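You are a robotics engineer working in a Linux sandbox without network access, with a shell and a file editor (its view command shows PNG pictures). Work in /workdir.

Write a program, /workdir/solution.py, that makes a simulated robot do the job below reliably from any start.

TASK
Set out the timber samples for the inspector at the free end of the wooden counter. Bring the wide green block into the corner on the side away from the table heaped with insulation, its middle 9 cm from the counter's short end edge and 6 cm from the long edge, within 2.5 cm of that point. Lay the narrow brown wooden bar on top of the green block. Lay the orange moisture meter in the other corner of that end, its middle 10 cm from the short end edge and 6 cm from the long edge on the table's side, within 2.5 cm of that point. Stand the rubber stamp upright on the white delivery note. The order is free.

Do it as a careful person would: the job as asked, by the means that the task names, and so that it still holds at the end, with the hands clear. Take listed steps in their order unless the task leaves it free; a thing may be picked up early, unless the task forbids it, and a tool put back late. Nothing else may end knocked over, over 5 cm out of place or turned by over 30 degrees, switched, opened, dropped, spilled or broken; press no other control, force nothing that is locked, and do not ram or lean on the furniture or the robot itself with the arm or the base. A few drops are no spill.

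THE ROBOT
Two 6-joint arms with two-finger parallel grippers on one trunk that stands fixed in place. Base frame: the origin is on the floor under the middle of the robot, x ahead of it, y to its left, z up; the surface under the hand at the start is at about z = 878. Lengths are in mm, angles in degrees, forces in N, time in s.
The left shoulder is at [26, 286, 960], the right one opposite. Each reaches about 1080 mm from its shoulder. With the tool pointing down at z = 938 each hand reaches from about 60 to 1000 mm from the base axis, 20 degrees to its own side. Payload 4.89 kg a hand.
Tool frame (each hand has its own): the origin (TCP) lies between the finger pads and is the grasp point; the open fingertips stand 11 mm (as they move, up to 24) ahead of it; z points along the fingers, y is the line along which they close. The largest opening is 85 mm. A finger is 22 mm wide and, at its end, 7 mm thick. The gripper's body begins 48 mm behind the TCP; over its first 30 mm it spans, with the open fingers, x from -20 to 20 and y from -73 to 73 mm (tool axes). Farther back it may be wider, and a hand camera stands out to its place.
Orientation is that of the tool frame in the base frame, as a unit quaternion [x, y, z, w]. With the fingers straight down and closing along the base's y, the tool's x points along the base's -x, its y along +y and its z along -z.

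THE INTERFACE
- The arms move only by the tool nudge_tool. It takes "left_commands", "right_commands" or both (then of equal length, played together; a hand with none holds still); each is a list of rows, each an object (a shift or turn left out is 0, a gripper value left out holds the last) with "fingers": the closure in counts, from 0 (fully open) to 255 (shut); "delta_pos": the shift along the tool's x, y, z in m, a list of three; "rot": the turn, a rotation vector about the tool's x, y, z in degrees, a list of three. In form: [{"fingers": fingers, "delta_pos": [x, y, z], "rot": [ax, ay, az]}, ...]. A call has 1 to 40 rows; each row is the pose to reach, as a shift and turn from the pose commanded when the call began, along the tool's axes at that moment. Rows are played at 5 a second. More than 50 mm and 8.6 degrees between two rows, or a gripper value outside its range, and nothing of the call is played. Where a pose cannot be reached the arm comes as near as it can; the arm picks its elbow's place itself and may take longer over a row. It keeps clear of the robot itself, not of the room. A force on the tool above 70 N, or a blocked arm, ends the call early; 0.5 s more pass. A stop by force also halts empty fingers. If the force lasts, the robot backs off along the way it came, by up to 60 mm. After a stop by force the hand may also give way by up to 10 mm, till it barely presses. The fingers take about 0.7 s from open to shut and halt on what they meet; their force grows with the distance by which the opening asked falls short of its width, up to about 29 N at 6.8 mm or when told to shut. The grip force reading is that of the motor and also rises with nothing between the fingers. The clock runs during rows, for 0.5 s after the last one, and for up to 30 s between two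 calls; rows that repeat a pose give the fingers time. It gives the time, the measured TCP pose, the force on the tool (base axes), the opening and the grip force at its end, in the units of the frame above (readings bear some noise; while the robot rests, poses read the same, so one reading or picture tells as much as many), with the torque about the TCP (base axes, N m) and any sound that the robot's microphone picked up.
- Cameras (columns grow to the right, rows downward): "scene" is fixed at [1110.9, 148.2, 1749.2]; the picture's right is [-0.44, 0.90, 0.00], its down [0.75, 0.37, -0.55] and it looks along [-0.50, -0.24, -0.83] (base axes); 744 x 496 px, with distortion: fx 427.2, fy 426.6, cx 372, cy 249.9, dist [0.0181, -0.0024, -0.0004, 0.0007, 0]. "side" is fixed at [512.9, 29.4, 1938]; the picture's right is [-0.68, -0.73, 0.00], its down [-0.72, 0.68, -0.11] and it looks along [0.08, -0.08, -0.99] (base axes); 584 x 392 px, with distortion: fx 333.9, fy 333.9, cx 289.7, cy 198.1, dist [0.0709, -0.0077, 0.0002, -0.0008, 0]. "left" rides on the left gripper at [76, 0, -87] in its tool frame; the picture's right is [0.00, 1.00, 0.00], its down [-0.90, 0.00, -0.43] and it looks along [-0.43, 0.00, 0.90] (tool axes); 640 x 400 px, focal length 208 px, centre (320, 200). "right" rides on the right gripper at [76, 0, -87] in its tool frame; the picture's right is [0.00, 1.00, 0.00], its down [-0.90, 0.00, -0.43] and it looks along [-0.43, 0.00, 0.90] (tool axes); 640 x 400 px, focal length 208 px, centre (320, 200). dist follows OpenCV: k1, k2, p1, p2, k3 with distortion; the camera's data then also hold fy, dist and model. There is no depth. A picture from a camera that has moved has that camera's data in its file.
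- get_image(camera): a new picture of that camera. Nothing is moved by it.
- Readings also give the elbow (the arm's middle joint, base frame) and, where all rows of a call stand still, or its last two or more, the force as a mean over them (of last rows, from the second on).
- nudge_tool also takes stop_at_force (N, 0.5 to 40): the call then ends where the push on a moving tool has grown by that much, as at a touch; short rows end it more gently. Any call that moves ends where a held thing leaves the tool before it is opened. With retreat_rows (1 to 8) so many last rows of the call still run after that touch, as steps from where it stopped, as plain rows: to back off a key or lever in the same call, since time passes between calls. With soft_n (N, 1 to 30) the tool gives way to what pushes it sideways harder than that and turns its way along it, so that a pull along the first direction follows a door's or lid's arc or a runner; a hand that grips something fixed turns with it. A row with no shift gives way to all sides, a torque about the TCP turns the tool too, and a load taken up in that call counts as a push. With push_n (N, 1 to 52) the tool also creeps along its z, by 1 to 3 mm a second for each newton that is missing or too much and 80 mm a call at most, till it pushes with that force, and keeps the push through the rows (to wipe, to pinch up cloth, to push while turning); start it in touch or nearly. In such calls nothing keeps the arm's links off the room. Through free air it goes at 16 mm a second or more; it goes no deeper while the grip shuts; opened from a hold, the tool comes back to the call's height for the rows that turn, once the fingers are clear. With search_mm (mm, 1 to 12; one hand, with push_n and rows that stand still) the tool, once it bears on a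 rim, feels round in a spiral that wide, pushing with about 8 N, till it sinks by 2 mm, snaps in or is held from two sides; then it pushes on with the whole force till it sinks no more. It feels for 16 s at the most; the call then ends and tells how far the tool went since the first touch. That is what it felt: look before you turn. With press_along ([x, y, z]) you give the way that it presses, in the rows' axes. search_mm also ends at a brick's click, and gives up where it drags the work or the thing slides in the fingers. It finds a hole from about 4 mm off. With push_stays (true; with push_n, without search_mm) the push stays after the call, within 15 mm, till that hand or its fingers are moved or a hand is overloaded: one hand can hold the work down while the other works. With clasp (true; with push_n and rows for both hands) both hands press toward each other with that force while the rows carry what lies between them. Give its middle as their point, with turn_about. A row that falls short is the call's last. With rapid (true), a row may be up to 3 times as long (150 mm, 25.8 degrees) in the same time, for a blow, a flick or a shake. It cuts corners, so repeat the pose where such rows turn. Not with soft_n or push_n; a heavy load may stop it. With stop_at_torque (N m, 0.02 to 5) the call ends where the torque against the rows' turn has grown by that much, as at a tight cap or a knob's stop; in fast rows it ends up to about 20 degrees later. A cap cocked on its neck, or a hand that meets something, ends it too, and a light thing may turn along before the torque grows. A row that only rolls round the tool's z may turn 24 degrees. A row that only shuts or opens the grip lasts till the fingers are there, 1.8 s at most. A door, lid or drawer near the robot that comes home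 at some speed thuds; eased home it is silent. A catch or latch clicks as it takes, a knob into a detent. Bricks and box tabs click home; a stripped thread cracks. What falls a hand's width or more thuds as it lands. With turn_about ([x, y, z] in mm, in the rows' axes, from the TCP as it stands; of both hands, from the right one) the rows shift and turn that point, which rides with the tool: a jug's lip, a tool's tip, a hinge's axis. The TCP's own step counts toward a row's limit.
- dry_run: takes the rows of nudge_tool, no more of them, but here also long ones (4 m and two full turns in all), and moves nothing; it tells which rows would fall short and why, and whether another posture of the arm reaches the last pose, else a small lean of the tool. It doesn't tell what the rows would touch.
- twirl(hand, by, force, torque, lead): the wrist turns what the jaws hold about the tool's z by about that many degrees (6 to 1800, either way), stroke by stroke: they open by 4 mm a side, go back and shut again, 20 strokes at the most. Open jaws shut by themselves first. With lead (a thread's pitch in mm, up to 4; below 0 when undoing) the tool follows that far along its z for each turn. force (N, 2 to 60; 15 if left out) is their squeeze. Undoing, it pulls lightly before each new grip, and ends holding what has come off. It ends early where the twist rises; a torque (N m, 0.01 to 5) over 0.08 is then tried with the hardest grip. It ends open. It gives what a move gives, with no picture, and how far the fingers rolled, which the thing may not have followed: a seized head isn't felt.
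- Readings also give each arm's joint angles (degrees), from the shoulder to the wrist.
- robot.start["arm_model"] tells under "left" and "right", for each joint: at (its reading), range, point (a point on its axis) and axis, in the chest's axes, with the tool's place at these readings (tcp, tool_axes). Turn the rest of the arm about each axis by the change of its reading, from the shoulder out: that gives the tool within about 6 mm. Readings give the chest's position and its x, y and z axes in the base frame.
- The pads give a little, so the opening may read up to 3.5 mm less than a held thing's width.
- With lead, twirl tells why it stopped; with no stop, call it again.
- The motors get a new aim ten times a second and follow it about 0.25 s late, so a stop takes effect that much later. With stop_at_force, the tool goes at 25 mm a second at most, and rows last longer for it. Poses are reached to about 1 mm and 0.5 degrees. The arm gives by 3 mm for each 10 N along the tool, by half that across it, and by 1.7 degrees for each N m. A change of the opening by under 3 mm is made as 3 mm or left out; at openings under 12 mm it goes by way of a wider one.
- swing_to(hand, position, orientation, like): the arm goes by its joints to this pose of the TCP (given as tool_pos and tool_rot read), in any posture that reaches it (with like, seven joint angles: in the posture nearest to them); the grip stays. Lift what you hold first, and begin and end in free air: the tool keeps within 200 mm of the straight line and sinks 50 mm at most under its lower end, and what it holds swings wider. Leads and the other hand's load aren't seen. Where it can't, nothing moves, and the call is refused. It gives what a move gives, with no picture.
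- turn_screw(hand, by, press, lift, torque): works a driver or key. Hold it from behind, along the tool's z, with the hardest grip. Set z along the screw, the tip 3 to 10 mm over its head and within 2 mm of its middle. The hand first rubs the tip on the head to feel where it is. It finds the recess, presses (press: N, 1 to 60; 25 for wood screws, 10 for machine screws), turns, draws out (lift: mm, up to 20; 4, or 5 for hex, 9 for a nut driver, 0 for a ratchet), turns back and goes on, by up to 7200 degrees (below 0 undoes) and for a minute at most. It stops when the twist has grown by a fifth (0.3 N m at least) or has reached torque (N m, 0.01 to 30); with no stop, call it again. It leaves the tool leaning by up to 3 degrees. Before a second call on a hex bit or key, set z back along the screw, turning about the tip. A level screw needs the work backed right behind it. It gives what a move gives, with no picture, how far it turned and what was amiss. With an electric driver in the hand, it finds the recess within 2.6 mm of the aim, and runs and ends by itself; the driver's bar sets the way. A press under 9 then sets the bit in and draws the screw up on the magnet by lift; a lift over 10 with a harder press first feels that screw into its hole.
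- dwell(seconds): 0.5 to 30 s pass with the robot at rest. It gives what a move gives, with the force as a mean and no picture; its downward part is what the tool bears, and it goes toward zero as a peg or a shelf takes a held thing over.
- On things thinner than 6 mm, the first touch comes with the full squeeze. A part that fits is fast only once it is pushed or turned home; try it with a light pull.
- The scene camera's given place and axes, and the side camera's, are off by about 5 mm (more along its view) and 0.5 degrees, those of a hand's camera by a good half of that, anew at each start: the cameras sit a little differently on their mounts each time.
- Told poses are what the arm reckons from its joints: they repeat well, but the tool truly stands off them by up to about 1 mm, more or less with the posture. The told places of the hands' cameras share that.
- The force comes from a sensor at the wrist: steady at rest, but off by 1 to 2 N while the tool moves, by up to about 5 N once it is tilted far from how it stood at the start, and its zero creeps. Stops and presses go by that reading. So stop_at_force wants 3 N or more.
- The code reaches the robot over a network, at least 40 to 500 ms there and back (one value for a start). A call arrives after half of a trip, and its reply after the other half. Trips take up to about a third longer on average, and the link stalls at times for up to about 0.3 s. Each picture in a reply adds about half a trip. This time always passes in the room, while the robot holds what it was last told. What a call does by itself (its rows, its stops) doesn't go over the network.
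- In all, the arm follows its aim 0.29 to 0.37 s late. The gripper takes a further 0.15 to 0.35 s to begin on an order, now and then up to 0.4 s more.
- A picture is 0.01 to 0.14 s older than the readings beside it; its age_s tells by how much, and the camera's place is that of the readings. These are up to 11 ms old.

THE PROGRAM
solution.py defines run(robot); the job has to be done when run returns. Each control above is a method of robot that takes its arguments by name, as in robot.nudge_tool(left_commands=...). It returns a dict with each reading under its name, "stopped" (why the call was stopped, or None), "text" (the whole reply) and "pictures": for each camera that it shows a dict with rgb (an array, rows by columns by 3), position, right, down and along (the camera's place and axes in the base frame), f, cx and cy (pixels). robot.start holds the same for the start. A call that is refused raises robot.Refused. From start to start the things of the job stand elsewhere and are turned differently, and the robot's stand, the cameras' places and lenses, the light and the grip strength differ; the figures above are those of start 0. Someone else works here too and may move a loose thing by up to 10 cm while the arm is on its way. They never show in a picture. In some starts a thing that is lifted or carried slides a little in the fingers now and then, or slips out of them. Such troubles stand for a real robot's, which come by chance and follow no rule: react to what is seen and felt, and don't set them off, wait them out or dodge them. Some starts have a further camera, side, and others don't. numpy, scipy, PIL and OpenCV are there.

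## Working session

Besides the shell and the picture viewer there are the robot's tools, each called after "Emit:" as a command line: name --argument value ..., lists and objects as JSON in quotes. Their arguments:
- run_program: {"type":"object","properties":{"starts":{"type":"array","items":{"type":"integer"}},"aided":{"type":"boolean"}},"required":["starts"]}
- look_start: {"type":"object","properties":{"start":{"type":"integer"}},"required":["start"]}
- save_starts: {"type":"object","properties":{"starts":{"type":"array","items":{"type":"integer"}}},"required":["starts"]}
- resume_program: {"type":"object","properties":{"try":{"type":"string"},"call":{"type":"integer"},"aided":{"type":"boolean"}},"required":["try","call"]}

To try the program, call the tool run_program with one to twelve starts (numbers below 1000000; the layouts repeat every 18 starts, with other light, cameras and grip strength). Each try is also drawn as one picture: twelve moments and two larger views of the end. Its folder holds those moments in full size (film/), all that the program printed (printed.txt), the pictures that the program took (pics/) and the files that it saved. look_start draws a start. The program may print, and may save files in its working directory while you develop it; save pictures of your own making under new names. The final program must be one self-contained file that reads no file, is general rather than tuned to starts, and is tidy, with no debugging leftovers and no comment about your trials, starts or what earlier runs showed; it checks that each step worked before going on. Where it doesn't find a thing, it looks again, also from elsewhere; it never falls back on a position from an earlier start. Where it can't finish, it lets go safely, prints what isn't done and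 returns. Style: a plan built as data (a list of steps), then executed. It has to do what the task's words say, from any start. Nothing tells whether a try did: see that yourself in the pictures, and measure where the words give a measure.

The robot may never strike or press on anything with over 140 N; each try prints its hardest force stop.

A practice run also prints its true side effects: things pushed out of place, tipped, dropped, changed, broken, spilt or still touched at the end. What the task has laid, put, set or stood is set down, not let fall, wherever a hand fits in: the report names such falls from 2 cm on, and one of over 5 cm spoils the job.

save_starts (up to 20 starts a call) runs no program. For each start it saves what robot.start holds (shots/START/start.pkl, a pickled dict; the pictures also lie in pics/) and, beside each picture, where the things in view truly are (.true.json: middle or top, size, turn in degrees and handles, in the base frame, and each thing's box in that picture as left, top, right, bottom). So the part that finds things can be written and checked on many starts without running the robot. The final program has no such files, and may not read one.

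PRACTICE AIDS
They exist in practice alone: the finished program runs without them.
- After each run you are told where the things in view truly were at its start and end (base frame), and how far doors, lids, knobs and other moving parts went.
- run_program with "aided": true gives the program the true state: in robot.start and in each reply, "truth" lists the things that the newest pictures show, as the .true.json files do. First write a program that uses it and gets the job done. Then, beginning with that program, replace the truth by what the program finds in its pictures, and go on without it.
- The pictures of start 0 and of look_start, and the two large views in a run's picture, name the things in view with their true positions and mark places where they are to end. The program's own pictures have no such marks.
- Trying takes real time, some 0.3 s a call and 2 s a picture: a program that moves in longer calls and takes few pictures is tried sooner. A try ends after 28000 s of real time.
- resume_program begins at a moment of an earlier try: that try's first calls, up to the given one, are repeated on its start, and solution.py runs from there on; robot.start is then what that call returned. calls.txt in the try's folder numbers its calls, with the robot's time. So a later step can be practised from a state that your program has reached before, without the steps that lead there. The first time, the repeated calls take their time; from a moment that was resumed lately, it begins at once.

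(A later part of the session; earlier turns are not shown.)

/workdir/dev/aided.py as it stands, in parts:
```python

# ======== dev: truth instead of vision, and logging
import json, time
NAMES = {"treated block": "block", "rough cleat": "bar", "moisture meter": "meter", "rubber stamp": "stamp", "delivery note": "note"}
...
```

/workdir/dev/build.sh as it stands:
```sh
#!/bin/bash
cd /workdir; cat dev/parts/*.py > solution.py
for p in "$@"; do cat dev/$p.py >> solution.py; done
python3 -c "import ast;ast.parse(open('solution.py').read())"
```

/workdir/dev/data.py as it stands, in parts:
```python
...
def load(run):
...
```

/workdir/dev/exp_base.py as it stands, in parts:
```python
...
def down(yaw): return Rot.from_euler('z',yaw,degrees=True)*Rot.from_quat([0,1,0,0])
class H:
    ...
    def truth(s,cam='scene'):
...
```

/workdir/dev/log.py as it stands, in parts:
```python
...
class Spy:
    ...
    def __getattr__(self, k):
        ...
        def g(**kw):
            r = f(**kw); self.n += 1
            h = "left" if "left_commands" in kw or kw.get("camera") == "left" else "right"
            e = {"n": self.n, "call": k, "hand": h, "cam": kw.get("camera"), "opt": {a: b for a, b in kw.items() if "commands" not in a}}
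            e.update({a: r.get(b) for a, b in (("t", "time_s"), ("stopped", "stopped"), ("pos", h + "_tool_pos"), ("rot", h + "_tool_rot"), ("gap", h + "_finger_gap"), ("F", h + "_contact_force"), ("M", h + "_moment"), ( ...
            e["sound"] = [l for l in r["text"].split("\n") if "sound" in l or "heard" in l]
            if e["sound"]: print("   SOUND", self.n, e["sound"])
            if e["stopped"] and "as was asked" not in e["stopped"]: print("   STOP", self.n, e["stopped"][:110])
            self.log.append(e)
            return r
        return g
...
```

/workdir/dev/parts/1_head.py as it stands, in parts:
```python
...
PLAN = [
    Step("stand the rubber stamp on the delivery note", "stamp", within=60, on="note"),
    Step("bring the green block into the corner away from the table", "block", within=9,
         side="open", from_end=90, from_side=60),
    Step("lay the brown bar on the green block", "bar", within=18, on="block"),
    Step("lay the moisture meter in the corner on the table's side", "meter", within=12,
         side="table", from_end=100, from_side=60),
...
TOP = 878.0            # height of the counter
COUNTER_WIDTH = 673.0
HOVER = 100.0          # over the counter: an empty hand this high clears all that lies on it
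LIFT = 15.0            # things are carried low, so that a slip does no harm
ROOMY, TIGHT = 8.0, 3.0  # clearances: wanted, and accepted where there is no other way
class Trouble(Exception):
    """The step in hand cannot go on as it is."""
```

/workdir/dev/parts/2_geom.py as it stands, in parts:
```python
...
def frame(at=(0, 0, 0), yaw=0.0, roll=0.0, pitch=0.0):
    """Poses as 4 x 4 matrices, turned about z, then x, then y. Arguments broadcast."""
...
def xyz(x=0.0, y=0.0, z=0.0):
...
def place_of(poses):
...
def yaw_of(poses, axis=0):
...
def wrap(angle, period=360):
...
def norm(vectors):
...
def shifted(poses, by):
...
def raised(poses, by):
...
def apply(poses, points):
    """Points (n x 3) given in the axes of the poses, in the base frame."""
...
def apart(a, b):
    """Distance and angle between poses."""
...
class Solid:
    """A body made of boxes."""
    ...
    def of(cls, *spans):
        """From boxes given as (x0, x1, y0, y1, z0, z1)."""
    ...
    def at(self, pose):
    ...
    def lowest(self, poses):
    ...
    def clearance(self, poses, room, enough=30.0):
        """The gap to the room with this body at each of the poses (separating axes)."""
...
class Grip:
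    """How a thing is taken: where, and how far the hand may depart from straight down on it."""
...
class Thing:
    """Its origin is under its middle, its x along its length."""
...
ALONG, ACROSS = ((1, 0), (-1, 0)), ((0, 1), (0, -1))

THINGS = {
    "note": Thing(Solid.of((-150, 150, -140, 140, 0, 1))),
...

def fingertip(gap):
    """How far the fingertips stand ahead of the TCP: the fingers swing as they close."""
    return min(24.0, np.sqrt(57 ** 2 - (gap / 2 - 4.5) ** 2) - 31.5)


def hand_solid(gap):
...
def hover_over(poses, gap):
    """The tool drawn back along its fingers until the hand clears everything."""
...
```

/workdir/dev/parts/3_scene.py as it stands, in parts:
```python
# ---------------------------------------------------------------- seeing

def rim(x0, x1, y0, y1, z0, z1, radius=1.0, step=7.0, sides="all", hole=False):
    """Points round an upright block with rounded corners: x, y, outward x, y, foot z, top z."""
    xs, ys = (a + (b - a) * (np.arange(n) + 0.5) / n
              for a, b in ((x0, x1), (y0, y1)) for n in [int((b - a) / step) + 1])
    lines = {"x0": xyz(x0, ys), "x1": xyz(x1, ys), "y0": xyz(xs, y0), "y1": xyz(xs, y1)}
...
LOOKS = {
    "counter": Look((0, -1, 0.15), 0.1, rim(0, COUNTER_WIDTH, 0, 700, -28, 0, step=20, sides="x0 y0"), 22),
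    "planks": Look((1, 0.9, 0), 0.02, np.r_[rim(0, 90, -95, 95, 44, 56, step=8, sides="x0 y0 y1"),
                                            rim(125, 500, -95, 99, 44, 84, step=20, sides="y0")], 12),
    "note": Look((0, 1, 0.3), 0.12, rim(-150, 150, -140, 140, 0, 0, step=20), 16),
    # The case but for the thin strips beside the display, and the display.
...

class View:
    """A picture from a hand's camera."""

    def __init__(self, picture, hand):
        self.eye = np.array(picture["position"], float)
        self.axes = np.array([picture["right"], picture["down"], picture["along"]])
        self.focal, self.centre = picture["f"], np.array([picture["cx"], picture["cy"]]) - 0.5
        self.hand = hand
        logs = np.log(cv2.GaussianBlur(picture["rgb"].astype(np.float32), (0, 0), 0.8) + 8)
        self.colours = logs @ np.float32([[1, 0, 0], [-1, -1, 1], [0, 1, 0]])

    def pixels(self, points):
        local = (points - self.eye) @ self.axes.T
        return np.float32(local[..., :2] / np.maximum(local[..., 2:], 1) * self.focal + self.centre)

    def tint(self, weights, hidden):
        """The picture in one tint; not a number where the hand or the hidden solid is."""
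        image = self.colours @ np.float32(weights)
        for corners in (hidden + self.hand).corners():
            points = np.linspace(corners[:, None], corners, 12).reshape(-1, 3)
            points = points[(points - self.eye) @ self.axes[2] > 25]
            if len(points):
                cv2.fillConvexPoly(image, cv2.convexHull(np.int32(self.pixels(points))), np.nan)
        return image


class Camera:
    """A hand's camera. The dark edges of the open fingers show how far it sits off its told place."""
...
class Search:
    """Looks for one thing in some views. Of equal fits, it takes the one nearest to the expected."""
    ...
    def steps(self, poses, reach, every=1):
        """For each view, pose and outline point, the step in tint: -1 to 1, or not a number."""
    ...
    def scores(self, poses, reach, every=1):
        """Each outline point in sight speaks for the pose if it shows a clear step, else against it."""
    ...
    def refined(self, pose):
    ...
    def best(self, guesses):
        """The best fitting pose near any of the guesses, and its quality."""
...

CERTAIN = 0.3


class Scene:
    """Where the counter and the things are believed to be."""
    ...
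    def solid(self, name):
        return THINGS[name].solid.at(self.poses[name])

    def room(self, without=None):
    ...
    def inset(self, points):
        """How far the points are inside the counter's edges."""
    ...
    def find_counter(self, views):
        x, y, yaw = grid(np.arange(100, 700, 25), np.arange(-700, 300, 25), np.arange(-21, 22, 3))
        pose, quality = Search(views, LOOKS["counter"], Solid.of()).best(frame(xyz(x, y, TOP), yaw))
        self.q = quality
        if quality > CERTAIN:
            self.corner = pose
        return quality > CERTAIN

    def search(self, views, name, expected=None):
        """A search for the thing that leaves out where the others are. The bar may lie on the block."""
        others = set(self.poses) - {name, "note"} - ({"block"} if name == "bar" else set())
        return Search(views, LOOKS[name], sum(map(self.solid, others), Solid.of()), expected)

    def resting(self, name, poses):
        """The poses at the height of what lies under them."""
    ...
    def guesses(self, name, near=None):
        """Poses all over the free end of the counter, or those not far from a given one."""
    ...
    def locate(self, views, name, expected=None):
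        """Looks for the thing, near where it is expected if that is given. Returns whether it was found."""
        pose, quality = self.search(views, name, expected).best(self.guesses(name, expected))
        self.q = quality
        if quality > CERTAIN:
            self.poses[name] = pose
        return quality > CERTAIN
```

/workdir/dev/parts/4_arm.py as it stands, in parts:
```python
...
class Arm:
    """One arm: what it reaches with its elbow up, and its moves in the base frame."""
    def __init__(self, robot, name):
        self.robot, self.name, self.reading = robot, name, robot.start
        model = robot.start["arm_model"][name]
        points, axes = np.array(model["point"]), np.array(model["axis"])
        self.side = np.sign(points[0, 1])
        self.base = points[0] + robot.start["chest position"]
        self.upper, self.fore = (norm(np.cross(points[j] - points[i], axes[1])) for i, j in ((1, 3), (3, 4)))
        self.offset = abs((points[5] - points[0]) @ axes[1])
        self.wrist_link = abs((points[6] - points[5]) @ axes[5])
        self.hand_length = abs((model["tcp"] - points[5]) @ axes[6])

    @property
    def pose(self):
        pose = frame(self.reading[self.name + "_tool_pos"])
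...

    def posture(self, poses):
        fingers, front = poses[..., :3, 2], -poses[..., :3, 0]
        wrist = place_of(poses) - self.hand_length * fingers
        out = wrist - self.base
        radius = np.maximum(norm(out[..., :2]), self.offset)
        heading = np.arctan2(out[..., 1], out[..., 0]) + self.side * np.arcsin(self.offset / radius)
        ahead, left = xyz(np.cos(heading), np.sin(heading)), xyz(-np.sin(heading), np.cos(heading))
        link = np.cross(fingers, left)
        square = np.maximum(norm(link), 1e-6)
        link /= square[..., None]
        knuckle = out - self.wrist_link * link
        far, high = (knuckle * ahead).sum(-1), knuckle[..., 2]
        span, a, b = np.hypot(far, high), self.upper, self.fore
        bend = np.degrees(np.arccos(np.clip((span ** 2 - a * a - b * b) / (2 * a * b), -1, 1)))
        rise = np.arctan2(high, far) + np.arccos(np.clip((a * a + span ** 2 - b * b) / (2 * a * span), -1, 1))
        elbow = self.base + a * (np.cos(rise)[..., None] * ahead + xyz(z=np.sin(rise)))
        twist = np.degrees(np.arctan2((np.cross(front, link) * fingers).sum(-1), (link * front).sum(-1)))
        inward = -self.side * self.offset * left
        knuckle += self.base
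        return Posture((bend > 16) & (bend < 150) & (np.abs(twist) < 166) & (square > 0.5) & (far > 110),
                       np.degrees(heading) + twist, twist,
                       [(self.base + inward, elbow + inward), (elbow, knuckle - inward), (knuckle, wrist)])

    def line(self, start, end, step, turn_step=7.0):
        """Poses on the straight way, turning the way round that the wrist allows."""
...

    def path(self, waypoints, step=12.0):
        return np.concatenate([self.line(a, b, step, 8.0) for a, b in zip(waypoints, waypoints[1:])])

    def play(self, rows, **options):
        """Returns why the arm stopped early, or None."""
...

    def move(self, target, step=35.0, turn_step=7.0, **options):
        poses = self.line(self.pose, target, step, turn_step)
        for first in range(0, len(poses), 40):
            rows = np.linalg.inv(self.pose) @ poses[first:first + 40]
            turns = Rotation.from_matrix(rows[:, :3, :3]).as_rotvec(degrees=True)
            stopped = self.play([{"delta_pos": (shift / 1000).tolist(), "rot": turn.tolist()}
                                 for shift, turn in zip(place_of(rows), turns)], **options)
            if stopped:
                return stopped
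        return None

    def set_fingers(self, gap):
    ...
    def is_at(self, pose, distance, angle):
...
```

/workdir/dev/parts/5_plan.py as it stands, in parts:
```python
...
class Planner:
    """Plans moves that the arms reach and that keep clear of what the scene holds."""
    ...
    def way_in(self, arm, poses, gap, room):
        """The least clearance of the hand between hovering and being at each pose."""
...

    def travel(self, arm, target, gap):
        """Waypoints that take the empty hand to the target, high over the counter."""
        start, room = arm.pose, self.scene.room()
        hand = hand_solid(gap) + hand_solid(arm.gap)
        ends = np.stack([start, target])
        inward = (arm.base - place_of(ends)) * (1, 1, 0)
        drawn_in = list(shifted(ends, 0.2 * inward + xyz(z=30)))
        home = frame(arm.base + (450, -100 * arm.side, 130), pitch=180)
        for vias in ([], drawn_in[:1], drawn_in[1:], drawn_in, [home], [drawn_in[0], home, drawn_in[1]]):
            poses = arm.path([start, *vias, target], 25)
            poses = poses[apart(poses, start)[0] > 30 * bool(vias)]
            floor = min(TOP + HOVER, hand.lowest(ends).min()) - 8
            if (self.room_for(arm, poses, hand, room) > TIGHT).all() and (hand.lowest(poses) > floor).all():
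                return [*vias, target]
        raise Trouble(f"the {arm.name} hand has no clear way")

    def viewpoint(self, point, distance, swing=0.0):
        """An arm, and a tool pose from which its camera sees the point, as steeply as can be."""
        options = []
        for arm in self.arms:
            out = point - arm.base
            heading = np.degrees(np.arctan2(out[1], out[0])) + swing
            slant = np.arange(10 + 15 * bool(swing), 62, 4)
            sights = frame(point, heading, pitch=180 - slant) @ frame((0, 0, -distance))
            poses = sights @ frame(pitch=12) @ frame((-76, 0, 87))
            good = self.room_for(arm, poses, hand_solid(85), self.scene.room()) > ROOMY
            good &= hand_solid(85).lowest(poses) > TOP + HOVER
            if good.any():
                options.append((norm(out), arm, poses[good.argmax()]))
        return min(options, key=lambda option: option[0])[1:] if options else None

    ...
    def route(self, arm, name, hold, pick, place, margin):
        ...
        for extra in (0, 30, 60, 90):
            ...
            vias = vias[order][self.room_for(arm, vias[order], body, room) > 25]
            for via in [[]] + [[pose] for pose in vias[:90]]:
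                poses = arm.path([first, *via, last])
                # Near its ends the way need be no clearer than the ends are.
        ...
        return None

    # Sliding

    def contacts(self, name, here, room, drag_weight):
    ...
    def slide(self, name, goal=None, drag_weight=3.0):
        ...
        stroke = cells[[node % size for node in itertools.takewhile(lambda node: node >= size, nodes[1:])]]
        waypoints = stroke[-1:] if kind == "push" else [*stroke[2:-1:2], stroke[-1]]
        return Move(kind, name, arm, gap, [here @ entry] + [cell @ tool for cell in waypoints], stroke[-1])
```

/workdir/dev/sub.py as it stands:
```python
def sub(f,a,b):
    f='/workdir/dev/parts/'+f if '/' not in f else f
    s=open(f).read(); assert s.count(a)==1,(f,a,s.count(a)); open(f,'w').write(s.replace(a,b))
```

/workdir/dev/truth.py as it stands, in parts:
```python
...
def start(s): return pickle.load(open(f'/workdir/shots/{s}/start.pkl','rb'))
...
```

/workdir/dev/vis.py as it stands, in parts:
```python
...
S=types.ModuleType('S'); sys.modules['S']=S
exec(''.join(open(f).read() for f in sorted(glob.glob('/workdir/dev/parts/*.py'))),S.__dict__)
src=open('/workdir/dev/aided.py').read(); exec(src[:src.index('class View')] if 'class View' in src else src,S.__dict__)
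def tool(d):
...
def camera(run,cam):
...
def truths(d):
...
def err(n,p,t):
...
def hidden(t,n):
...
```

```bash
cd /workdir
cat > dev/parts/6_job.py <<'E'
# ---------------------------------------------------------------- the job

class Job:
    def __init__(self, robot):
        self.robot = robot
        self.arms = [Arm(robot, "left"), Arm(robot, "right")]
        self.scene = Scene()
        self.planner = Planner(self.scene, self.arms)
        self.slips = 0   # drags that the thing did not follow

    # Getting about

    def travel(self, arm, target):
        """Takes the empty hand to the target, with the other arm out of its way."""
        for other in self.arms:
            if other is not arm and not other.is_at(other.rest, 30, 20):
                self.fly(other, other.rest)
        self.fly(arm, target)

    def fly(self, arm, target):
        self.rise(arm)
        if arm.is_at(target, 1.5, 0.7):
            return
        for waypoint in self.planner.travel(arm, target):
            if arm.move(waypoint):
                raise Trouble(f"the {arm.name} hand was stopped on its way")
        if not arm.is_at(target, 3, 1.5):
            arm.move(target)
        if not arm.is_at(target, 8, 4):
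            raise Trouble(f"the {arm.name} hand fell short")

    @staticmethod
    def rise(arm):
        """Draws the hand up from between the things, and opens it."""
        for _ in range(3):
            if hand_solid(arm.gap).lowest(arm.pose) < TOP + HOVER - 15:
                arm.move(hover_over(arm.pose, arm.gap), step=15)
        if arm.gap < OPEN - 3:
            arm.set_fingers(OPEN)

    # Looking

    def look_at(self, points, distance, swing=0.0):
        """Views of those of the points that a hand's camera can be brought to see."""
        views = []
        for point in points:
            viewpoint = self.planner.viewpoint(point, distance, swing)
            if viewpoint:
                self.travel(*viewpoint)
                views.append(viewpoint[0].look())
        return views

    def find_counter(self):
        views = [arm.view(self.robot.start["pictures"][arm.name]) for arm in self.arms]
        for point in xyz((400, 400, 800, 400), (-250, 250, -250, -600), TOP):
            views += self.look_at([point], 450)
            if self.scene.find_counter(views):
                return
        raise Trouble("the counter was not found")

    def survey(self, views=()):
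        """Looks over the free end of the counter, and again from other sides if anything is missing."""
        points = apply(self.scene.corner, xyz((540, 130, 130, 540), (130, 130, 500, 560)))
        views = list(views)
        for distance, swing in ((420, 0), (330, 50), (330, -50)):
            views += self.look_at(points, distance, swing)
            if self.scene.survey(views):
                return

    def find(self, name):
        """Looks for a thing that was lost from sight: from several sides, then all over the counter."""
        expected, views = self.scene.poses[name], []
        for swing in (0, 60, -60):
            views += self.look_at([place_of(expected)], 280, swing)
            if self.scene.locate(views, name, expected):
                return
        self.survey(views)

    def check(self, arm, name, must_see):
        """Looks from where the hand is, and goes in search of whatever is not where it was."""
        view = arm.look()
        lost = self.scene.update(view, name, must_see)
        for other in lost:
            if other in self.scene.poses:
                self.find(other)

    def watch(self, arm, name, slack):
        """Looks in the middle of a move, which ends if anything is not where it is believed to be."""
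        before = dict(self.scene.poses)
        if self.scene.update(arm.look(), name, False) or self.scene.change_since(before) > slack:
            raise Mishap("something is not where it was expected")

    # Handling

    def come_down(self, move, beyond=0.0):
        """Lowers the hand on the start of the move by feel. Returns whether it touched anything."""
        arm, touched = move.arm, None
        if move.gap < OPEN:
            arm.set_fingers(move.gap)
        for pose in arm.line(arm.pose, raised(move.path[0], -beyond), 36):
            touched = arm.move(pose, step=4, stop_at_force=5)
            self.watch(arm, move.thing, 10)
            if touched:
                break
        if not arm.is_at(move.path[0], 5 + beyond / 2, 5):
            raise Mishap("the hand did not come down as planned")
        return bool(touched)

    def carry(self, move):
        arm, name, width = move.arm, move.thing, THINGS[move.thing].grip.width
        self.come_down(move)
        arm.set_fingers(0)
        self.scene.locate([arm.look()], name, self.scene.poses[name])
        hold = np.linalg.inv(arm.pose) @ self.scene.poses[name]
        try:
            if abs(arm.gap - width) > 9:
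                raise Mishap(f"the jaws closed to {arm.gap:.0f} mm")
            self.haul(move, hold)
        finally:
            supported = arm.gap < width - 9 or self.set_down(arm, name, hold)
            self.scene.poses[name] = self.scene.resting(name, arm.pose @ hold)
            if supported:
                arm.set_fingers(move.gap)

    def haul(self, move, hold):
        """Takes the held thing along. Wherever it could be set down, looks whether it slides in the jaws."""
        arm, name = move.arm, move.thing
        if arm.move(move.path[1], step=4, stop_at_force=12):
            raise Mishap("it could not be lifted")
        for leg in self.planner.legs(move, hold):
            if self.scene.sag(arm.look(), name, arm.pose @ hold) > 6:
                raise Mishap("it slides in the jaws")
            stopped = arm.follow(leg)
            if arm.gap < THINGS[name].grip.width - 9:
                raise Mishap("it slipped out")
            if stopped or not arm.is_at(leg[-1], 8, 5):
                raise Mishap("the arm fell short")

    @staticmethod
    def set_down(arm, name, hold):
        """Lowers the held thing until something bears it."""
        height = THINGS[name].solid.lowest(arm.pose @ hold) - TOP
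        if height > 2:
            arm.move(raised(arm.pose, -height - 5), step=2.5, stop_at_force=4)
        return True

    def push(self, move):
        self.come_down(move)
        way = place_of(move.path[-1]) - place_of(move.path[0])
        try:
            self.slide(move, step=6, stop_at_force=14)
        finally:
            move.arm.move(shifted(move.arm.pose, -7 * way / norm(way)))

    def drag(self, move):
        arm = move.arm
        if not self.come_down(move, beyond=7):
            raise Mishap("its top was not felt")
        press = {"push_n": min(14 + 5 * self.slips, 24), "press_along": (-arm.pose[2, :3]).tolist()}
        arm.play([{}] * 4, **press)
        try:
            self.slide(move, step=5, stop_at_force=25, **press)
        except Mishap:
            self.slips += 1
            raise
        finally:
            arm.move(raised(arm.pose, 10), step=5)

    def slide(self, move, **options):
        """Follows the path at the hand's present height, as long as the thing keeps with the hand."""
        arm, level = move.arm, move.arm.pose[2, 3]
        for waypoint in move.path[1:]:
            stopped = arm.move(raised(waypoint, arm.pose[2, 3] - waypoint[2, 3]), **options)
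            short = (place_of(arm.pose) - place_of(move.path[-1])) * (1, 1, 0)
            self.scene.poses[move.thing] = shifted(move.result, short)
            if stopped or abs(arm.pose[2, 3] - level) > 3:
                raise Mishap("it caught on something")
            self.watch(arm, move.thing, 14)

    # Steps

    def goal_of(self, step):
        """The pose in which the step's thing is to end."""
        if step.on:
            return raised(self.scene.poses[step.on], THINGS[step.on].height)
        # The robot stands at the counter's open side; the table adjoins the other one.
        across = step.from_side if step.side == "open" else COUNTER_WIDTH - step.from_side
        return self.scene.corner @ frame((across, step.from_end, 0), 90)

    def unseen(self, step):
        return [name for name in (step.thing, step.on) if name and name not in self.scene.poses]

    def is_done(self, step, share=0.7):
        """Whether the thing was last seen upright in its place, within that share of the tolerance."""
        if self.unseen(step):
            return False
        pose = self.scene.poses[step.thing]
        off = place_of(pose) - place_of(self.goal_of(step))
        return norm(off[:2]) < share * step.within and abs(off[2]) < 10 and pose[2, 2] > 0.95

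    def next_move(self, step, easy_only):
        name, goal, planner = step.thing, self.goal_of(step), self.planner
        drag_weight = 3.0 * 2 ** self.slips
        if THINGS[name].grip is None:
            return planner.slide(name, goal, drag_weight)
        turns = np.arange(0, 360, 15)
        askew = np.abs(wrap(turns, 180)) * (not THINGS[name].grip.round)
        allowed = askew <= (15 if step.on else 90)
        goals, costs = goal @ frame(yaw=turns[allowed]), 0.6 * askew[allowed]
        move = planner.carry(name, goals, costs, ROOMY)
        if move or easy_only:
            return move
        if THINGS[name].press_points:
            move = planner.slide(name, None, drag_weight)
        return move or planner.carry(name, goals, costs, TIGHT)

    def do(self, step, easy_only):
        """Moves the step's thing until it is seen to be in its place."""
        name, replans = step.thing, 0
        for _ in range(40):
            if self.is_done(step, 0.4):
                return
            if self.unseen(step):
                raise Trouble(f"the {self.unseen(step)[0]} was not found")
            move, before = self.next_move(step, easy_only), dict(self.scene.poses)
            if move is None:
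                raise Trouble(f"no clear way to move the {name} was found")
            self.travel(move.arm, move.hover)
            self.check(move.arm, name, must_see=False)
            if self.scene.change_since(before) > 2.5 + replans or not move.arm.is_at(move.hover, 8, 4):
                replans += 1
                continue
            replans = 0
            try:
                getattr(self, move.kind)(move)
            except Mishap as mishap:
                print(f"Moving the {name}: {mishap}; looking again.")
            self.rise(move.arm)
            self.check(move.arm, name, must_see=True)
        raise Trouble(f"the {name} would not come to its place")

    def work(self, plan, reasons):
        """Goes through the plan in rounds, first doing what is easy, and surveys the result of each."""
        self.find_counter()
        self.survey()
        for round_number in range(5):
            pending = [step for step in plan if not self.is_done(step)]
            if not pending:
                return
            for step in pending:
                # What another thing is to lie on goes to its place first, if it can.
                if round_number < 2 and any(s.thing == step.on and not self.is_done(s) for s in plan):
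                    continue
                try:
                    self.do(step, easy_only=round_number == 0)
                except Trouble as trouble:
                    reasons[step] = trouble
            self.survey()


def run(robot):
    job, reasons = Job(robot), {}
    try:
        job.work(PLAN, reasons)
    except (Trouble, robot.Refused) as trouble:
        reasons = dict.fromkeys(PLAN, trouble)
    for arm in job.arms:
        try:
            job.fly(arm, arm.rest)
        except (Trouble, robot.Refused) as trouble:
            print(f"The {arm.name} hand is not back at rest: {trouble}.")
    undone = [step for step in PLAN if not job.is_done(step, 1.0)]
    for step in undone:
        print(f"Not done: {step.text} ({reasons.get(step, 'it is not in its place')}).")
    if not undone:
        print("Everything was seen in its place.")
E
cat > /tmp/e.py <<'E'
from sub import sub
f='1_head.py'
sub(f,'within=60','within=80'); sub(f,'within=9','within=25'); sub(f,'within=18','within=35'); sub(f,'within=12','within=25')
sub(f,'''HOVER = 100.0 ''','''OPEN = 85.0            # the jaws' widest
HOVER = 100.0 ''')
sub(f,'''    """The step in hand cannot go on as it is."""
''','''    """The step in hand cannot go on as it is."""


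class Mishap(Exception):
    """A move was broken off; the step goes on with a new look."""
''')
f='4_arm.py'
sub(f,'''        self.hand_length = abs((model["tcp"] - points[5]) @ axes[6])
''','''        self.hand_length = abs((model["tcp"] - points[5]) @ axes[6])
        self.rest = frame(self.base + (330, 260 * self.side, 220), 30 * self.side, pitch=180)
        self.camera = Camera()
''')
sub(f,'''    def posture(self''','''    def view(self, picture):
        return self.camera.view(picture, self.pose, self.gap)

    def look(self):
        return self.view(self.robot.get_image(camera=self.name)["pictures"][self.name])

    def posture(self''')
sub(f,'''    def move(self, target, step=35.0, turn_step=7.0, **options):
        poses = self.line(self.pose, target, step, turn_step)
''','''    def move(self, target, step=35.0, **options):
        return self.follow(self.line(self.pose, target, step), **options)

    def follow(self, poses, **options):
''')
sub(f,'''    def path(self, waypoints, step=12.0):
        return np.concatenate([self.line(a, b, step, 8.0) for a, b in zip(waypoints, waypoints[1:])])
''','''    def path(self, waypoints, step=12.0, turn_step=8.0):
        return np.concatenate([self.line(a, b, step, turn_step) for a, b in zip(waypoints, waypoints[1:])])
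''')
f='5_plan.py'
sub(f,'def travel(self, arm, target, gap):','def travel(self, arm, target):')
sub(f,'hand = hand_solid(gap) + hand_solid(arm.gap)','hand = hand_solid(OPEN)')
s=open('dev/parts/5_plan.py').read().replace('hand_solid(85)','hand_solid(OPEN)'); open('dev/parts/5_plan.py','w').write(s)
sub(f,'''    # Sliding
''','''    def legs(self, move, hold):
        """The way of a carry, cut into short legs that begin where the thing could be set down."""
        thing, room = THINGS[move.thing], self.scene.room(without=move.thing)
        poses = move.arm.path(move.path[1:-1], 13.5, 5.0)
        lowered = raised(poses, TOP - thing.solid.lowest(poses @ hold))
        free = np.minimum(self.way_in(move.arm, lowered, thing.grip.opening, room),
                          thing.solid.clearance(lowered @ hold, room)) > ROOMY
        free &= self.scene.inset(place_of(lowered @ hold)) > 40
        cuts = [0]
        for index in np.flatnonzero(free[:-1]) + 1:
            if index >= cuts[-1] + 3:
                cuts.append(index)
        return np.split(poses, cuts[1:])

    # Sliding
''')
sub(f,'''            for via in [[]] + [[pose] for pose in vias[:90]]:
''','''            # It stays as low as it starts up to the point on the way, and rises there.
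            for via in [[]] + [[raised(pose, first[2, 3] - pose[2, 3]), pose] for pose in vias[:90]]:
''')
sub(f,'''        waypoints = stroke[-1:] if kind == "push" else [*stroke[2:-1:2], stroke[-1]]
''','''        every = 7 if kind == "push" else 2
        waypoints = [*stroke[every:-1:every], stroke[-1]]
''')
f='3_scene.py'
s=open('dev/parts/3_scene.py').read()
s=s.replace('        self.q = quality\n','').replace('CERTAIN = 0.3\n\n\n','')
s=s.replace('''        return THINGS[name].solid.at(self.poses[name])
''','''        return THINGS[name].solid.at(self.poses[name]) if name in self.poses else Solid.of()
''')
s=s.replace('''        return Search(views, LOOKS[name], sum(map(self.solid, others), Solid.of()), expected)
''','''        hidden = sum(map(self.solid, others), Solid.of())
        return Search(views, LOOKS[name], Solid(hidden.frames, hidden.halves + 2), expected)
''')
s=s.replace('''        pose, quality = self.search(views, name, expected).best(self.guesses(name, expected))
''','''        if not views:
            return False
        pose, quality = self.search(views, name, expected).best(self.guesses(name, expected))
''')
s+='''
    def survey(self, views):
        """Looks for everything, and forgets what is not found. Returns whether all was found."""
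        self.find_counter(views)
        # The second pass knows what hides what.
        for name in [*THINGS, *THINGS]:
            expected = self.poses.pop(name, None)
            if expected is None or not self.locate(views, name, expected):
                self.locate(views, name)
        return len(self.poses) == len(THINGS)

    def is_gone(self, view, name):
        """Whether the place where the thing was is in sight, and it is not there."""
        search, pose = self.search([view], name), self.poses[name]
        in_sight = np.isfinite(search.steps(pose[None], 2.0)).mean()
        return in_sight > 0.5 and search.quality(search.refined(pose)) < CERTAIN - 0.05

    def update(self, view, name, must_see):
        """Measures one thing anew, and any other that has moved. Returns those that are lost."""
        lost = []
        for other in [other for other in THINGS if other in self.poses and other != "planks"]:
            gone = self.is_gone(view, other)
            if (gone or other == name) and not self.locate([view], other, self.poses[other]):
                if gone or must_see:
                    lost.append(other)
        return lost

    def sag(self, view, name, pose):
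        """How far a held thing is seen below that pose."""
        depths = np.arange(-4.0, 32.0)
        return depths[self.search([view], name).scores(raised(pose, -depths), 2.0).argmax()]

    def change_since(self, poses):
        """The furthest that an end of any thing has moved."""
        if poses.keys() != self.poses.keys():
            return np.inf
        changes = []
        for name, pose in poses.items():
            distance, angle = apart(pose, self.poses[name])
            turn = np.radians(wrap(angle, LOOKS[name].period))
            changes.append(np.hypot(distance, turn * THINGS[name].solid.halves[0, 0]))
        return max(changes)
'''
s=s.replace('''# ---------------------------------------------------------------- seeing

''','''# ---------------------------------------------------------------- seeing

CERTAIN = 0.29   # the quality of a fit from which a thing counts as seen


''')
open('dev/parts/3_scene.py','w').write(s)
# order of THINGS = order of search
s=open('dev/parts/2_geom.py').read()
a=s.index('THINGS = {'); b=s.index('def fingertip')
s=s[:a]+'''# In the order in which they are looked for: what is easily told from the rest comes first.
THINGS = {
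    # The pile of flooring planks, from the end of the one that juts out furthest.
    "planks": Thing(Solid.of((0, 870, -95, 95, 42, 56), (102, 862, -91, 99, 70, 84))
                    + Solid.of((0, 710, -95, 95, 56, 70)).at(frame((118, -2, 0), -2))
                    + Solid.of((0, 1200, -95, 115, 0, 42)).at(frame((183, 45, 0), -4))),
    "note": Thing(Solid.of((-150, 150, -140, 140, 0, 1))),
    # Case, power lever, measuring pins.
    "meter": Thing(Solid.of((-71.5, 58.5, -28, 28, 0, 28), (-51, -30, -8, 8, 28, 55), (58, 71.5, -14, 14, 10, 18)),
                   Grip((0, 0, 16), 56, OPEN, 11, offsets=(0, 12), skews=(0, -8, 8, -15, 15, -22, 22),
                        rolls=(0, -5, 5, -9, 9, -13, 13)), press_points=((0, 0),), push_ways=ACROSS),
    # Wider than the jaws open, so it is slid.
    "block": Thing(Solid.of((-80, 80, -44.5, 44.5, 0, 38)), push_ways=ALONG + ACROSS,
                   press_points=tuple(itertools.product((-55, -28, 0, 28, 55), (-27, -14, 0, 14, 27)))),
    "bar": Thing(Solid.of((-70, 70, -20, 20, 0, 38)),
                 Grip((0, 0, 22), 40, 68, 13, offsets=(0, -15, 15, -30, 30)), push_ways=ACROSS,
                 press_points=tuple(itertools.product((-50, -35, -18, 0, 18, 35, 50), (-8, 0, 8)))),
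    # Foot, stem, knob.
    "stamp": Thing(Solid.of((-31, 31, -16, 16, 0, 20), (-9, 9, -9, 9, 20, 46), (-15, 15, -15, 15, 46, 78)),
                   Grip((0, 0, 62), 31, 70, 18, round=True)),
}


'''+s[b:]
open('dev/parts/2_geom.py','w').write(s)
E
dev/py /tmp/e.py
python3 - <<'E'
s=open('/workdir/dev/aided.py').read()
s=s[:s.index('class View')].replace('truth instead of vision, and logging','truth, for comparison only')
open('/workdir/dev/aided.py','w').write(s)
s=open('/workdir/dev/log.py').read()
s=s.replace('''            self.log.append(e)
''','''            e["belief"] = {n: [*place_of(p).round(1), round(yaw_of(p), 1)] for n, p in JOB[0].scene.poses.items()} if JOB else {}
            self.log.append(e)
            SPY[:] = [self]
''')
s+='''
JOB, SPY = [], []
_init = Job.__init__
def _init2(self, robot): _init(self, robot); JOB[:] = [self]
Job.__init__ = _init2
def _note(key, value):
    if SPY: SPY[0].log[-1].setdefault(key, []).append(value)
_sag = Scene.sag
def _sag2(self, view, name, pose):
    s = _sag(self, view, name, pose); _note("sag", [name, s, pose.tolist()]); return s
Scene.sag = _sag2
_best = Search.best
def _best2(self, guesses):
    p, q = _best(self, guesses); n = [k for k in LOOKS if LOOKS[k] is self.look][0]
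    _note("fits", [n, len(self.images), [*place_of(p).round(1), round(yaw_of(p), 1)], round(float(q), 2)])
    if q < CERTAIN: print("   WEAK", SPY[0].n, n, round(float(q), 2))
    return p, q
Search.best = _best2
_gone = Scene.is_gone
def _gone2(self, view, name):
    g = _gone(self, view, name)
    if g: print("   GONE", SPY[0].n, name)
    return g
Scene.is_gone = _gone2
'''
open('/workdir/dev/log.py','w').write(s)
E
dev/build.sh log && python3 -m pyflakes solution.py 2>/dev/null | head; dev/py -c "import solution"
```

```text
(no output)
```

```bash
cd /workdir; cat > /tmp/e.py <<'E'
from sub import sub
f='6_job.py'
sub(f,'''            supported = arm.gap < width - 9 or self.set_down(arm, name, hold)
            self.scene.poses[name] = self.scene.resting(name, arm.pose @ hold)
            if supported:
                arm.set_fingers(move.gap)
''','''            height = THINGS[name].solid.lowest(arm.pose @ hold) - TOP
            if arm.gap > width - 9 and height > 2:
                # Down until something bears it.
                arm.move(raised(arm.pose, -height - 5), step=2.5, stop_at_force=4)
            self.scene.poses[name] = self.scene.resting(name, arm.pose @ hold)
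            arm.set_fingers(move.gap)
''')
s=open('dev/parts/'+f).read()
a=s.index('    @staticmethod\n    def set_down'); b=s.index('    def push')
open('dev/parts/'+f,'w').write(s[:a]+s[b:])
E
dev/py /tmp/e.py; dev/build.sh log
```

```text
(no output)
```

Emit:
run_program --starts '[27,25]' --aided true

```text
start 27: the program ran to its end; ended at 398 s after 244 calls; force stops 0; side effects: none; picture: runs/007_start27/film.png
truly, at the start (base frame, mm): moisture meter middle [911.0, 274.0, 892.0], turned 0.0 degrees; counter frame middle [687.0, 753.0, 439.0], turned -90.0 degrees; rubber stamp middle [471.0, -152.0, 917.0], turned -68.0 degrees; delivery note middle [720.0, 10.0, 878.0], its own corners [[531.0, 90.0, 878.0], [627.0, -173.0, 878.0], [909.0, -70.0, 878.0], [813.0, 193.0, 878.0]], 100% lying open; treated block middle [389.0, 41.0, 897.0], turned -90.0 degrees; rough cleat middle [833.0, 317.0, 897.0], turned -83.0 degrees; moisture meter power switch middle [911.0, 233.0, 922.0], turned to -0.0 degrees (shut 0.0, open 50.0); flooring plank middle [500.0, 685.0, 927.0], turned -83.0 degrees
truly, at the end (base frame, mm): moisture meter middle [961.0, -101.0, 892.0], turned 30.0 degrees; counter frame middle [687.0, 753.0, 439.0], turned -90.0 degrees; rubber stamp middle [722.0, 9.0, 917.0], turned -70.0 degrees; delivery note middle [720.0, 10.0, 878.0], its own corners [[531.0, 90.0, 878.0], [627.0, -173.0, 878.0], [909.0, -70.0, 878.0], [813.0, 193.0, 878.0]], 100% lying open; treated block middle [409.0, -111.0, 897.0], turned -90.0 degrees; rough cleat middle [409.0, -113.0, 935.0], turned -89.0 degrees; flooring plank middle [490.0, 730.0, 955.0], turned -83.0 degrees; flooring plank middle [510.0, 725.0,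 941.0], turned -85.0 degrees; flooring plank middle [500.0, 685.0, 927.0], turned -83.0 degrees
truly, parts that move: moisture meter power switch turns from 0 (shut) to 50 (open) degrees: -0 at the start, -0 to -0 on the way, -0 at the end
#17 carry stamp right gap 70 from [471, -153, 946] yaw 22 tilt 0 roll 0 n=4 zmax 962 -> [720, 9, 879] yaw 110 (0.1s)
#49 push block left gap 70 from [313, 40, 903] yaw -0 tilt 0 roll 0 n=2 zmax 903 -> [409, 40, 878] yaw 90 (0.7s)
   WEAK 54 block 0.28
   WEAK 56 block 0.28
   WEAK 58 block 0.27
   GONE 62 block
#65 push block right gap 57.0 from [431, 183, 906] yaw 90 tilt 0 roll 0 n=4 zmax 906 -> [430, -111, 878] yaw 90 (0.8s)
#84 push block right gap 70 from [504, -111, 903] yaw -0 tilt 0 roll 0 n=2 zmax 903 -> [408, -111, 878] yaw 90 (0.6s)
#102 carry bar left gap 68 from [830, 333, 910] yaw -83 tilt 0 roll 0 n=6 zmax 963 -> [409, -112, 916] yaw 90 (0.1s)
Moving the bar: it slides in the jaws; looking again.
#119 carry bar left gap 68 from [830, 334, 910] yaw -83 tilt 0 roll 0 n=6 zmax 963 -> [409, -112, 916] yaw 90 (0.1s)
Moving the bar: it slides in the jaws; looking again.
#141 carry bar left gap 68 from [777, 263, 910] yaw -84 tilt 0 roll 0 n=6 zmax 963 -> [409, -112, 916] yaw 90 (0.1s)
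Moving the bar: it slides in the jaws; looking again.
#160 carry bar left gap 68 from [751, 231, 910] yaw -85 tilt 0 roll 0 n=6 zmax 963 -> [409, -112, 916] yaw 90 (0.1s)
#197 carry meter left gap 85.0 from [911, 280, 903] yaw 90 tilt 45 roll 0 n=4 zmax 918 -> [961, -102, 878] yaw 120 (0.3s)
Everything was seen in its place.

start 25: the program ran to its end; ended at 342 s after 210 calls; force stops 0; side effects: none; picture: runs/007_start25/film.png
truly, at the start (base frame, mm): moisture meter middle [927.0, 499.0, 892.0], turned 0.0 degrees; counter frame middle [637.0, 703.0, 439.0], turned -90.0 degrees; rubber stamp middle [426.0, -66.0, 917.0], turned 90.0 degrees; delivery note middle [670.0, -40.0, 878.0], its own corners [[481.0, 40.0, 878.0], [577.0, -223.0, 878.0], [859.0, -120.0, 878.0], [763.0, 143.0, 878.0]], 100% lying open; treated block middle [391.0, 120.0, 897.0], turned -90.0 degrees; rough cleat middle [716.0, 226.0, 897.0], turned -88.0 degrees; flooring plank middle [440.0, 680.0, 955.0], turned -83.0 degrees; flooring plank middle [460.0, 675.0, 941.0], turned -85.0 degrees; flooring plank middle [450.0, 635.0, 927.0], turned -83.0 degrees; flooring plank middle [410.0, 980.0, 899.0], turned -87.0 degrees; flooring plank middle [390.0, 1000.0, 913.0], turned -87.0 degrees; flooring plank middle [400.0, 995.0, 885.0], turned -87.0 degrees
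truly, at the end (base frame, mm): moisture meter middle [912.0, -149.0, 892.0], turned 0.0 degrees; counter frame middle [637.0, 703.0, 439.0], turned -90.0 degrees; rubber stamp middle [671.0, -38.0, 917.0], turned 97.0 degrees; delivery note middle [670.0, -40.0, 878.0], its own corners [[481.0, 40.0, 878.0], [577.0, -223.0, 878.0], [859.0, -120.0, 878.0], [763.0, 143.0, 878.0]], 100% lying open; treated block middle [361.0, -159.0, 897.0], turned -90.0 degrees; rough cleat middle [359.0, -160.0, 935.0], turned -91.0 degrees; flooring plank middle [440.0, 680.0, 955.0], turned -83.0 degrees; flooring plank middle [460.0, 675.0, 941.0], turned -85.0 degrees; flooring plank middle [450.0, 635.0, 927.0], turned -83.0 degrees; flooring plank middle [410.0, 980.0, 899.0], turned -87.0 degrees; flooring plank middle [390.0, 1000.0, 913.0], turned -87.0 degrees; flooring plank middle [400.0, 995.0, 885.0], turned -87.0 degrees
truly, parts that move: moisture meter power switch turns from 0 (shut) to 50 (open) degrees: -0 at the start, -0 to -0 on the way, -0 at the end
#16 carry stamp right gap 70 from [425, -66, 946] yaw 30 tilt 0 roll 0 n=4 zmax 962 -> [669, -39, 879] yaw 95 (0.2s)
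#46 drag block left gap 0 from [390, 121, 940] yaw -0 tilt 0 roll 0 n=5 zmax 940 -> [358, 41, 878] yaw 90 (1.0s)
#67 push block right gap 57.0 from [360, 153, 906] yaw 90 tilt 0 roll 0 n=4 zmax 906 -> [360, -159, 878] yaw 90 (0.7s)
#87 carry bar left gap 68 from [715, 226, 910] yaw -88 tilt 0 roll 0 n=6 zmax 963 -> [361, -160, 916] yaw 90 (0.2s)
#130 carry meter left gap 85.0 from [927, 499, 903] yaw 90 tilt 0 roll 0 n=4 zmax 918 -> [713, 255, 878] yaw 90 (0.2s)
#162 carry meter right gap 85.0 from [714, 252, 904] yaw 90 tilt 22 roll 0 n=4 zmax 919 -> [911, -150, 878] yaw 90 (0.3s)
Everything was seen in its place.
```

```bash
cd /workdir
cat > dev/cmp.py <<'E'
"""Fits and sags of logged (aided-flag) runs against the truth."""
from vis import *
verbose='-v' in sys.argv
E={}; SG=[]
for run in sorted(sum((glob.glob(a) for a in sys.argv[1:] if a!='-v'),[])):
  for d in load(run):
    e=d['entry']
    try: t=truths(d)
    except (IndexError,KeyError): continue
    for n,nv,p,q in e.get('fits',[]):
      if n not in('counter','planks') and nv==1 and not any(S.NAMES.get(k)==n for k in d['now']): continue
      er=err(n,S.frame(p[:3],p[3]),t[n]); 
      if q>S.CERTAIN: E.setdefault(n,[]).append((S.norm(er[:2]),abs(er[2]),q))
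      if S.norm(er[:2])>6 or q<.33 or (abs(er[2])>6 and n!='stamp'): print(run[5:],d['n'],n,nv,er,q,'gap',d['hand']['gap'])
    for n,s,p in e.get('sag',[]):
      c=[o for k,o in d['truth'].items() if S.NAMES.get(k)==n][0]
      true=p[2][3]+{'bar':19,'meter':14,'stamp':39}[n]-c['centre'][2]; SG.append((n,s,true))
      if abs(s-true)>3.5 or (verbose and true>3): print(run[5:],d['n'],'sag',n,s,round(true,1),'t',e['t'])
for n,v in E.items(): v=np.array(v); print(n,len(v),'err',np.percentile(v[:,0],[50,95,100]),'yaw',np.percentile(v[:,1],[50,100]),'q',np.percentile(v[:,2],[0,5,50]))
for n in('stamp','bar','meter'):
  v=np.array([s-t for k,s,t in SG if k==n]); 
  if len(v): print('sag err',n,len(v),np.percentile(v,[0,5,50,95,100]))
E
dev/py dev/cmp.py 'runs/007_*' -v; dev/py dev/mont.py dev/m2.png 3 560 runs/007_start27/pics/0{50,52,54,58,62,64}_left.png 2>&1 | tail -1; ls runs/007_start27/pics | grep png | sed -n 20,34p | tr '\n' ' '
```

```text
007_start25 104 sag bar 4.0 0.2 t None
007_start25 108 sag bar 5.0 0.2 t None
007_start25 114 sag bar 5.0 0.5 t None
007_start25 118 sag bar 5.0 0.8 t None
007_start25 120 sag bar 5.0 0.5 t None
007_start25 170 meter 1 [-4.   4.7  5.5] 0.33 gap 55.9
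007_start27 54 block 1 [  0.4 -51.2  -0.8] 0.28 gap 70.3
007_start27 56 block 1 [0.7 1.1 0.6] 0.28 gap 70.3
007_start27 58 block 1 [0.  1.4 0.7] 0.27 gap 70.3
007_start27 111 bar 1 [0.9 1.4 1.4] 0.31 gap 40.0
007_start27 113 sag bar 13.0 14.6 t None
007_start27 128 bar 1 [0.4 0.7 0.6] 0.3 gap 40.0
007_start27 134 sag bar 20.0 16.0 t None
007_start27 152 sag bar 4.0 0.0 t None
007_start27 154 sag bar 12.0 14.3 t None
007_start27 177 sag bar 4.0 0.3 t None
007_start27 223 sag meter 6.0 6.3 t None
007_start27 225 sag meter 6.0 6.2 t None
007_start27 227 sag meter 6.0 5.8 t None
counter 6 err [2.47 4.38 4.41] yaw [0.05 0.1 ] q [0.45 0.46 0.51]
planks 8 err [2.29 2.91 3.01] yaw [0.3 0.8] q [0.52 0.52 0.53]
note 8 err [1.24 1.8  1.8 ] yaw [0.1  0.16] q [0.5  0.5  0.56]
meter 28 err [0.91 3.75 6.17] yaw [0.45 5.5 ] q [0.33 0.39 0.54]
block 41 err [1.06 3.2  3.52] yaw [0.4 2.5] q [0.33 0.41 0.47]
bar 39 err [1.4  2.29 2.56] yaw [0.5 1.4] q [0.3  0.33 0.46]
stamp 18 err [1.02 1.71 1.75] yaw [0.8 3.8] q [0.34 0.37 0.47]
sag err stamp 15 [-0.31 -0.3   0.29  1.32  1.39]
sag err bar 28 [-2.3  -1.35  1.2   4.5   4.79]
sag err meter 30 [-0.92 -0.61 -0.21  0.82  1.  ]
FileNotFoundError: [Errno 2] No such file or directory: 'runs/007_start27/pics/050_left.png'
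046_right.png 048_right.png 056_right.png 060_left.png 064_left.png 067_left.png 069_left.png 072_left.png 076_left.png 080_right.png 084_right.png 086_right.png 089_right.png 091_right.png 094_right.png 
```

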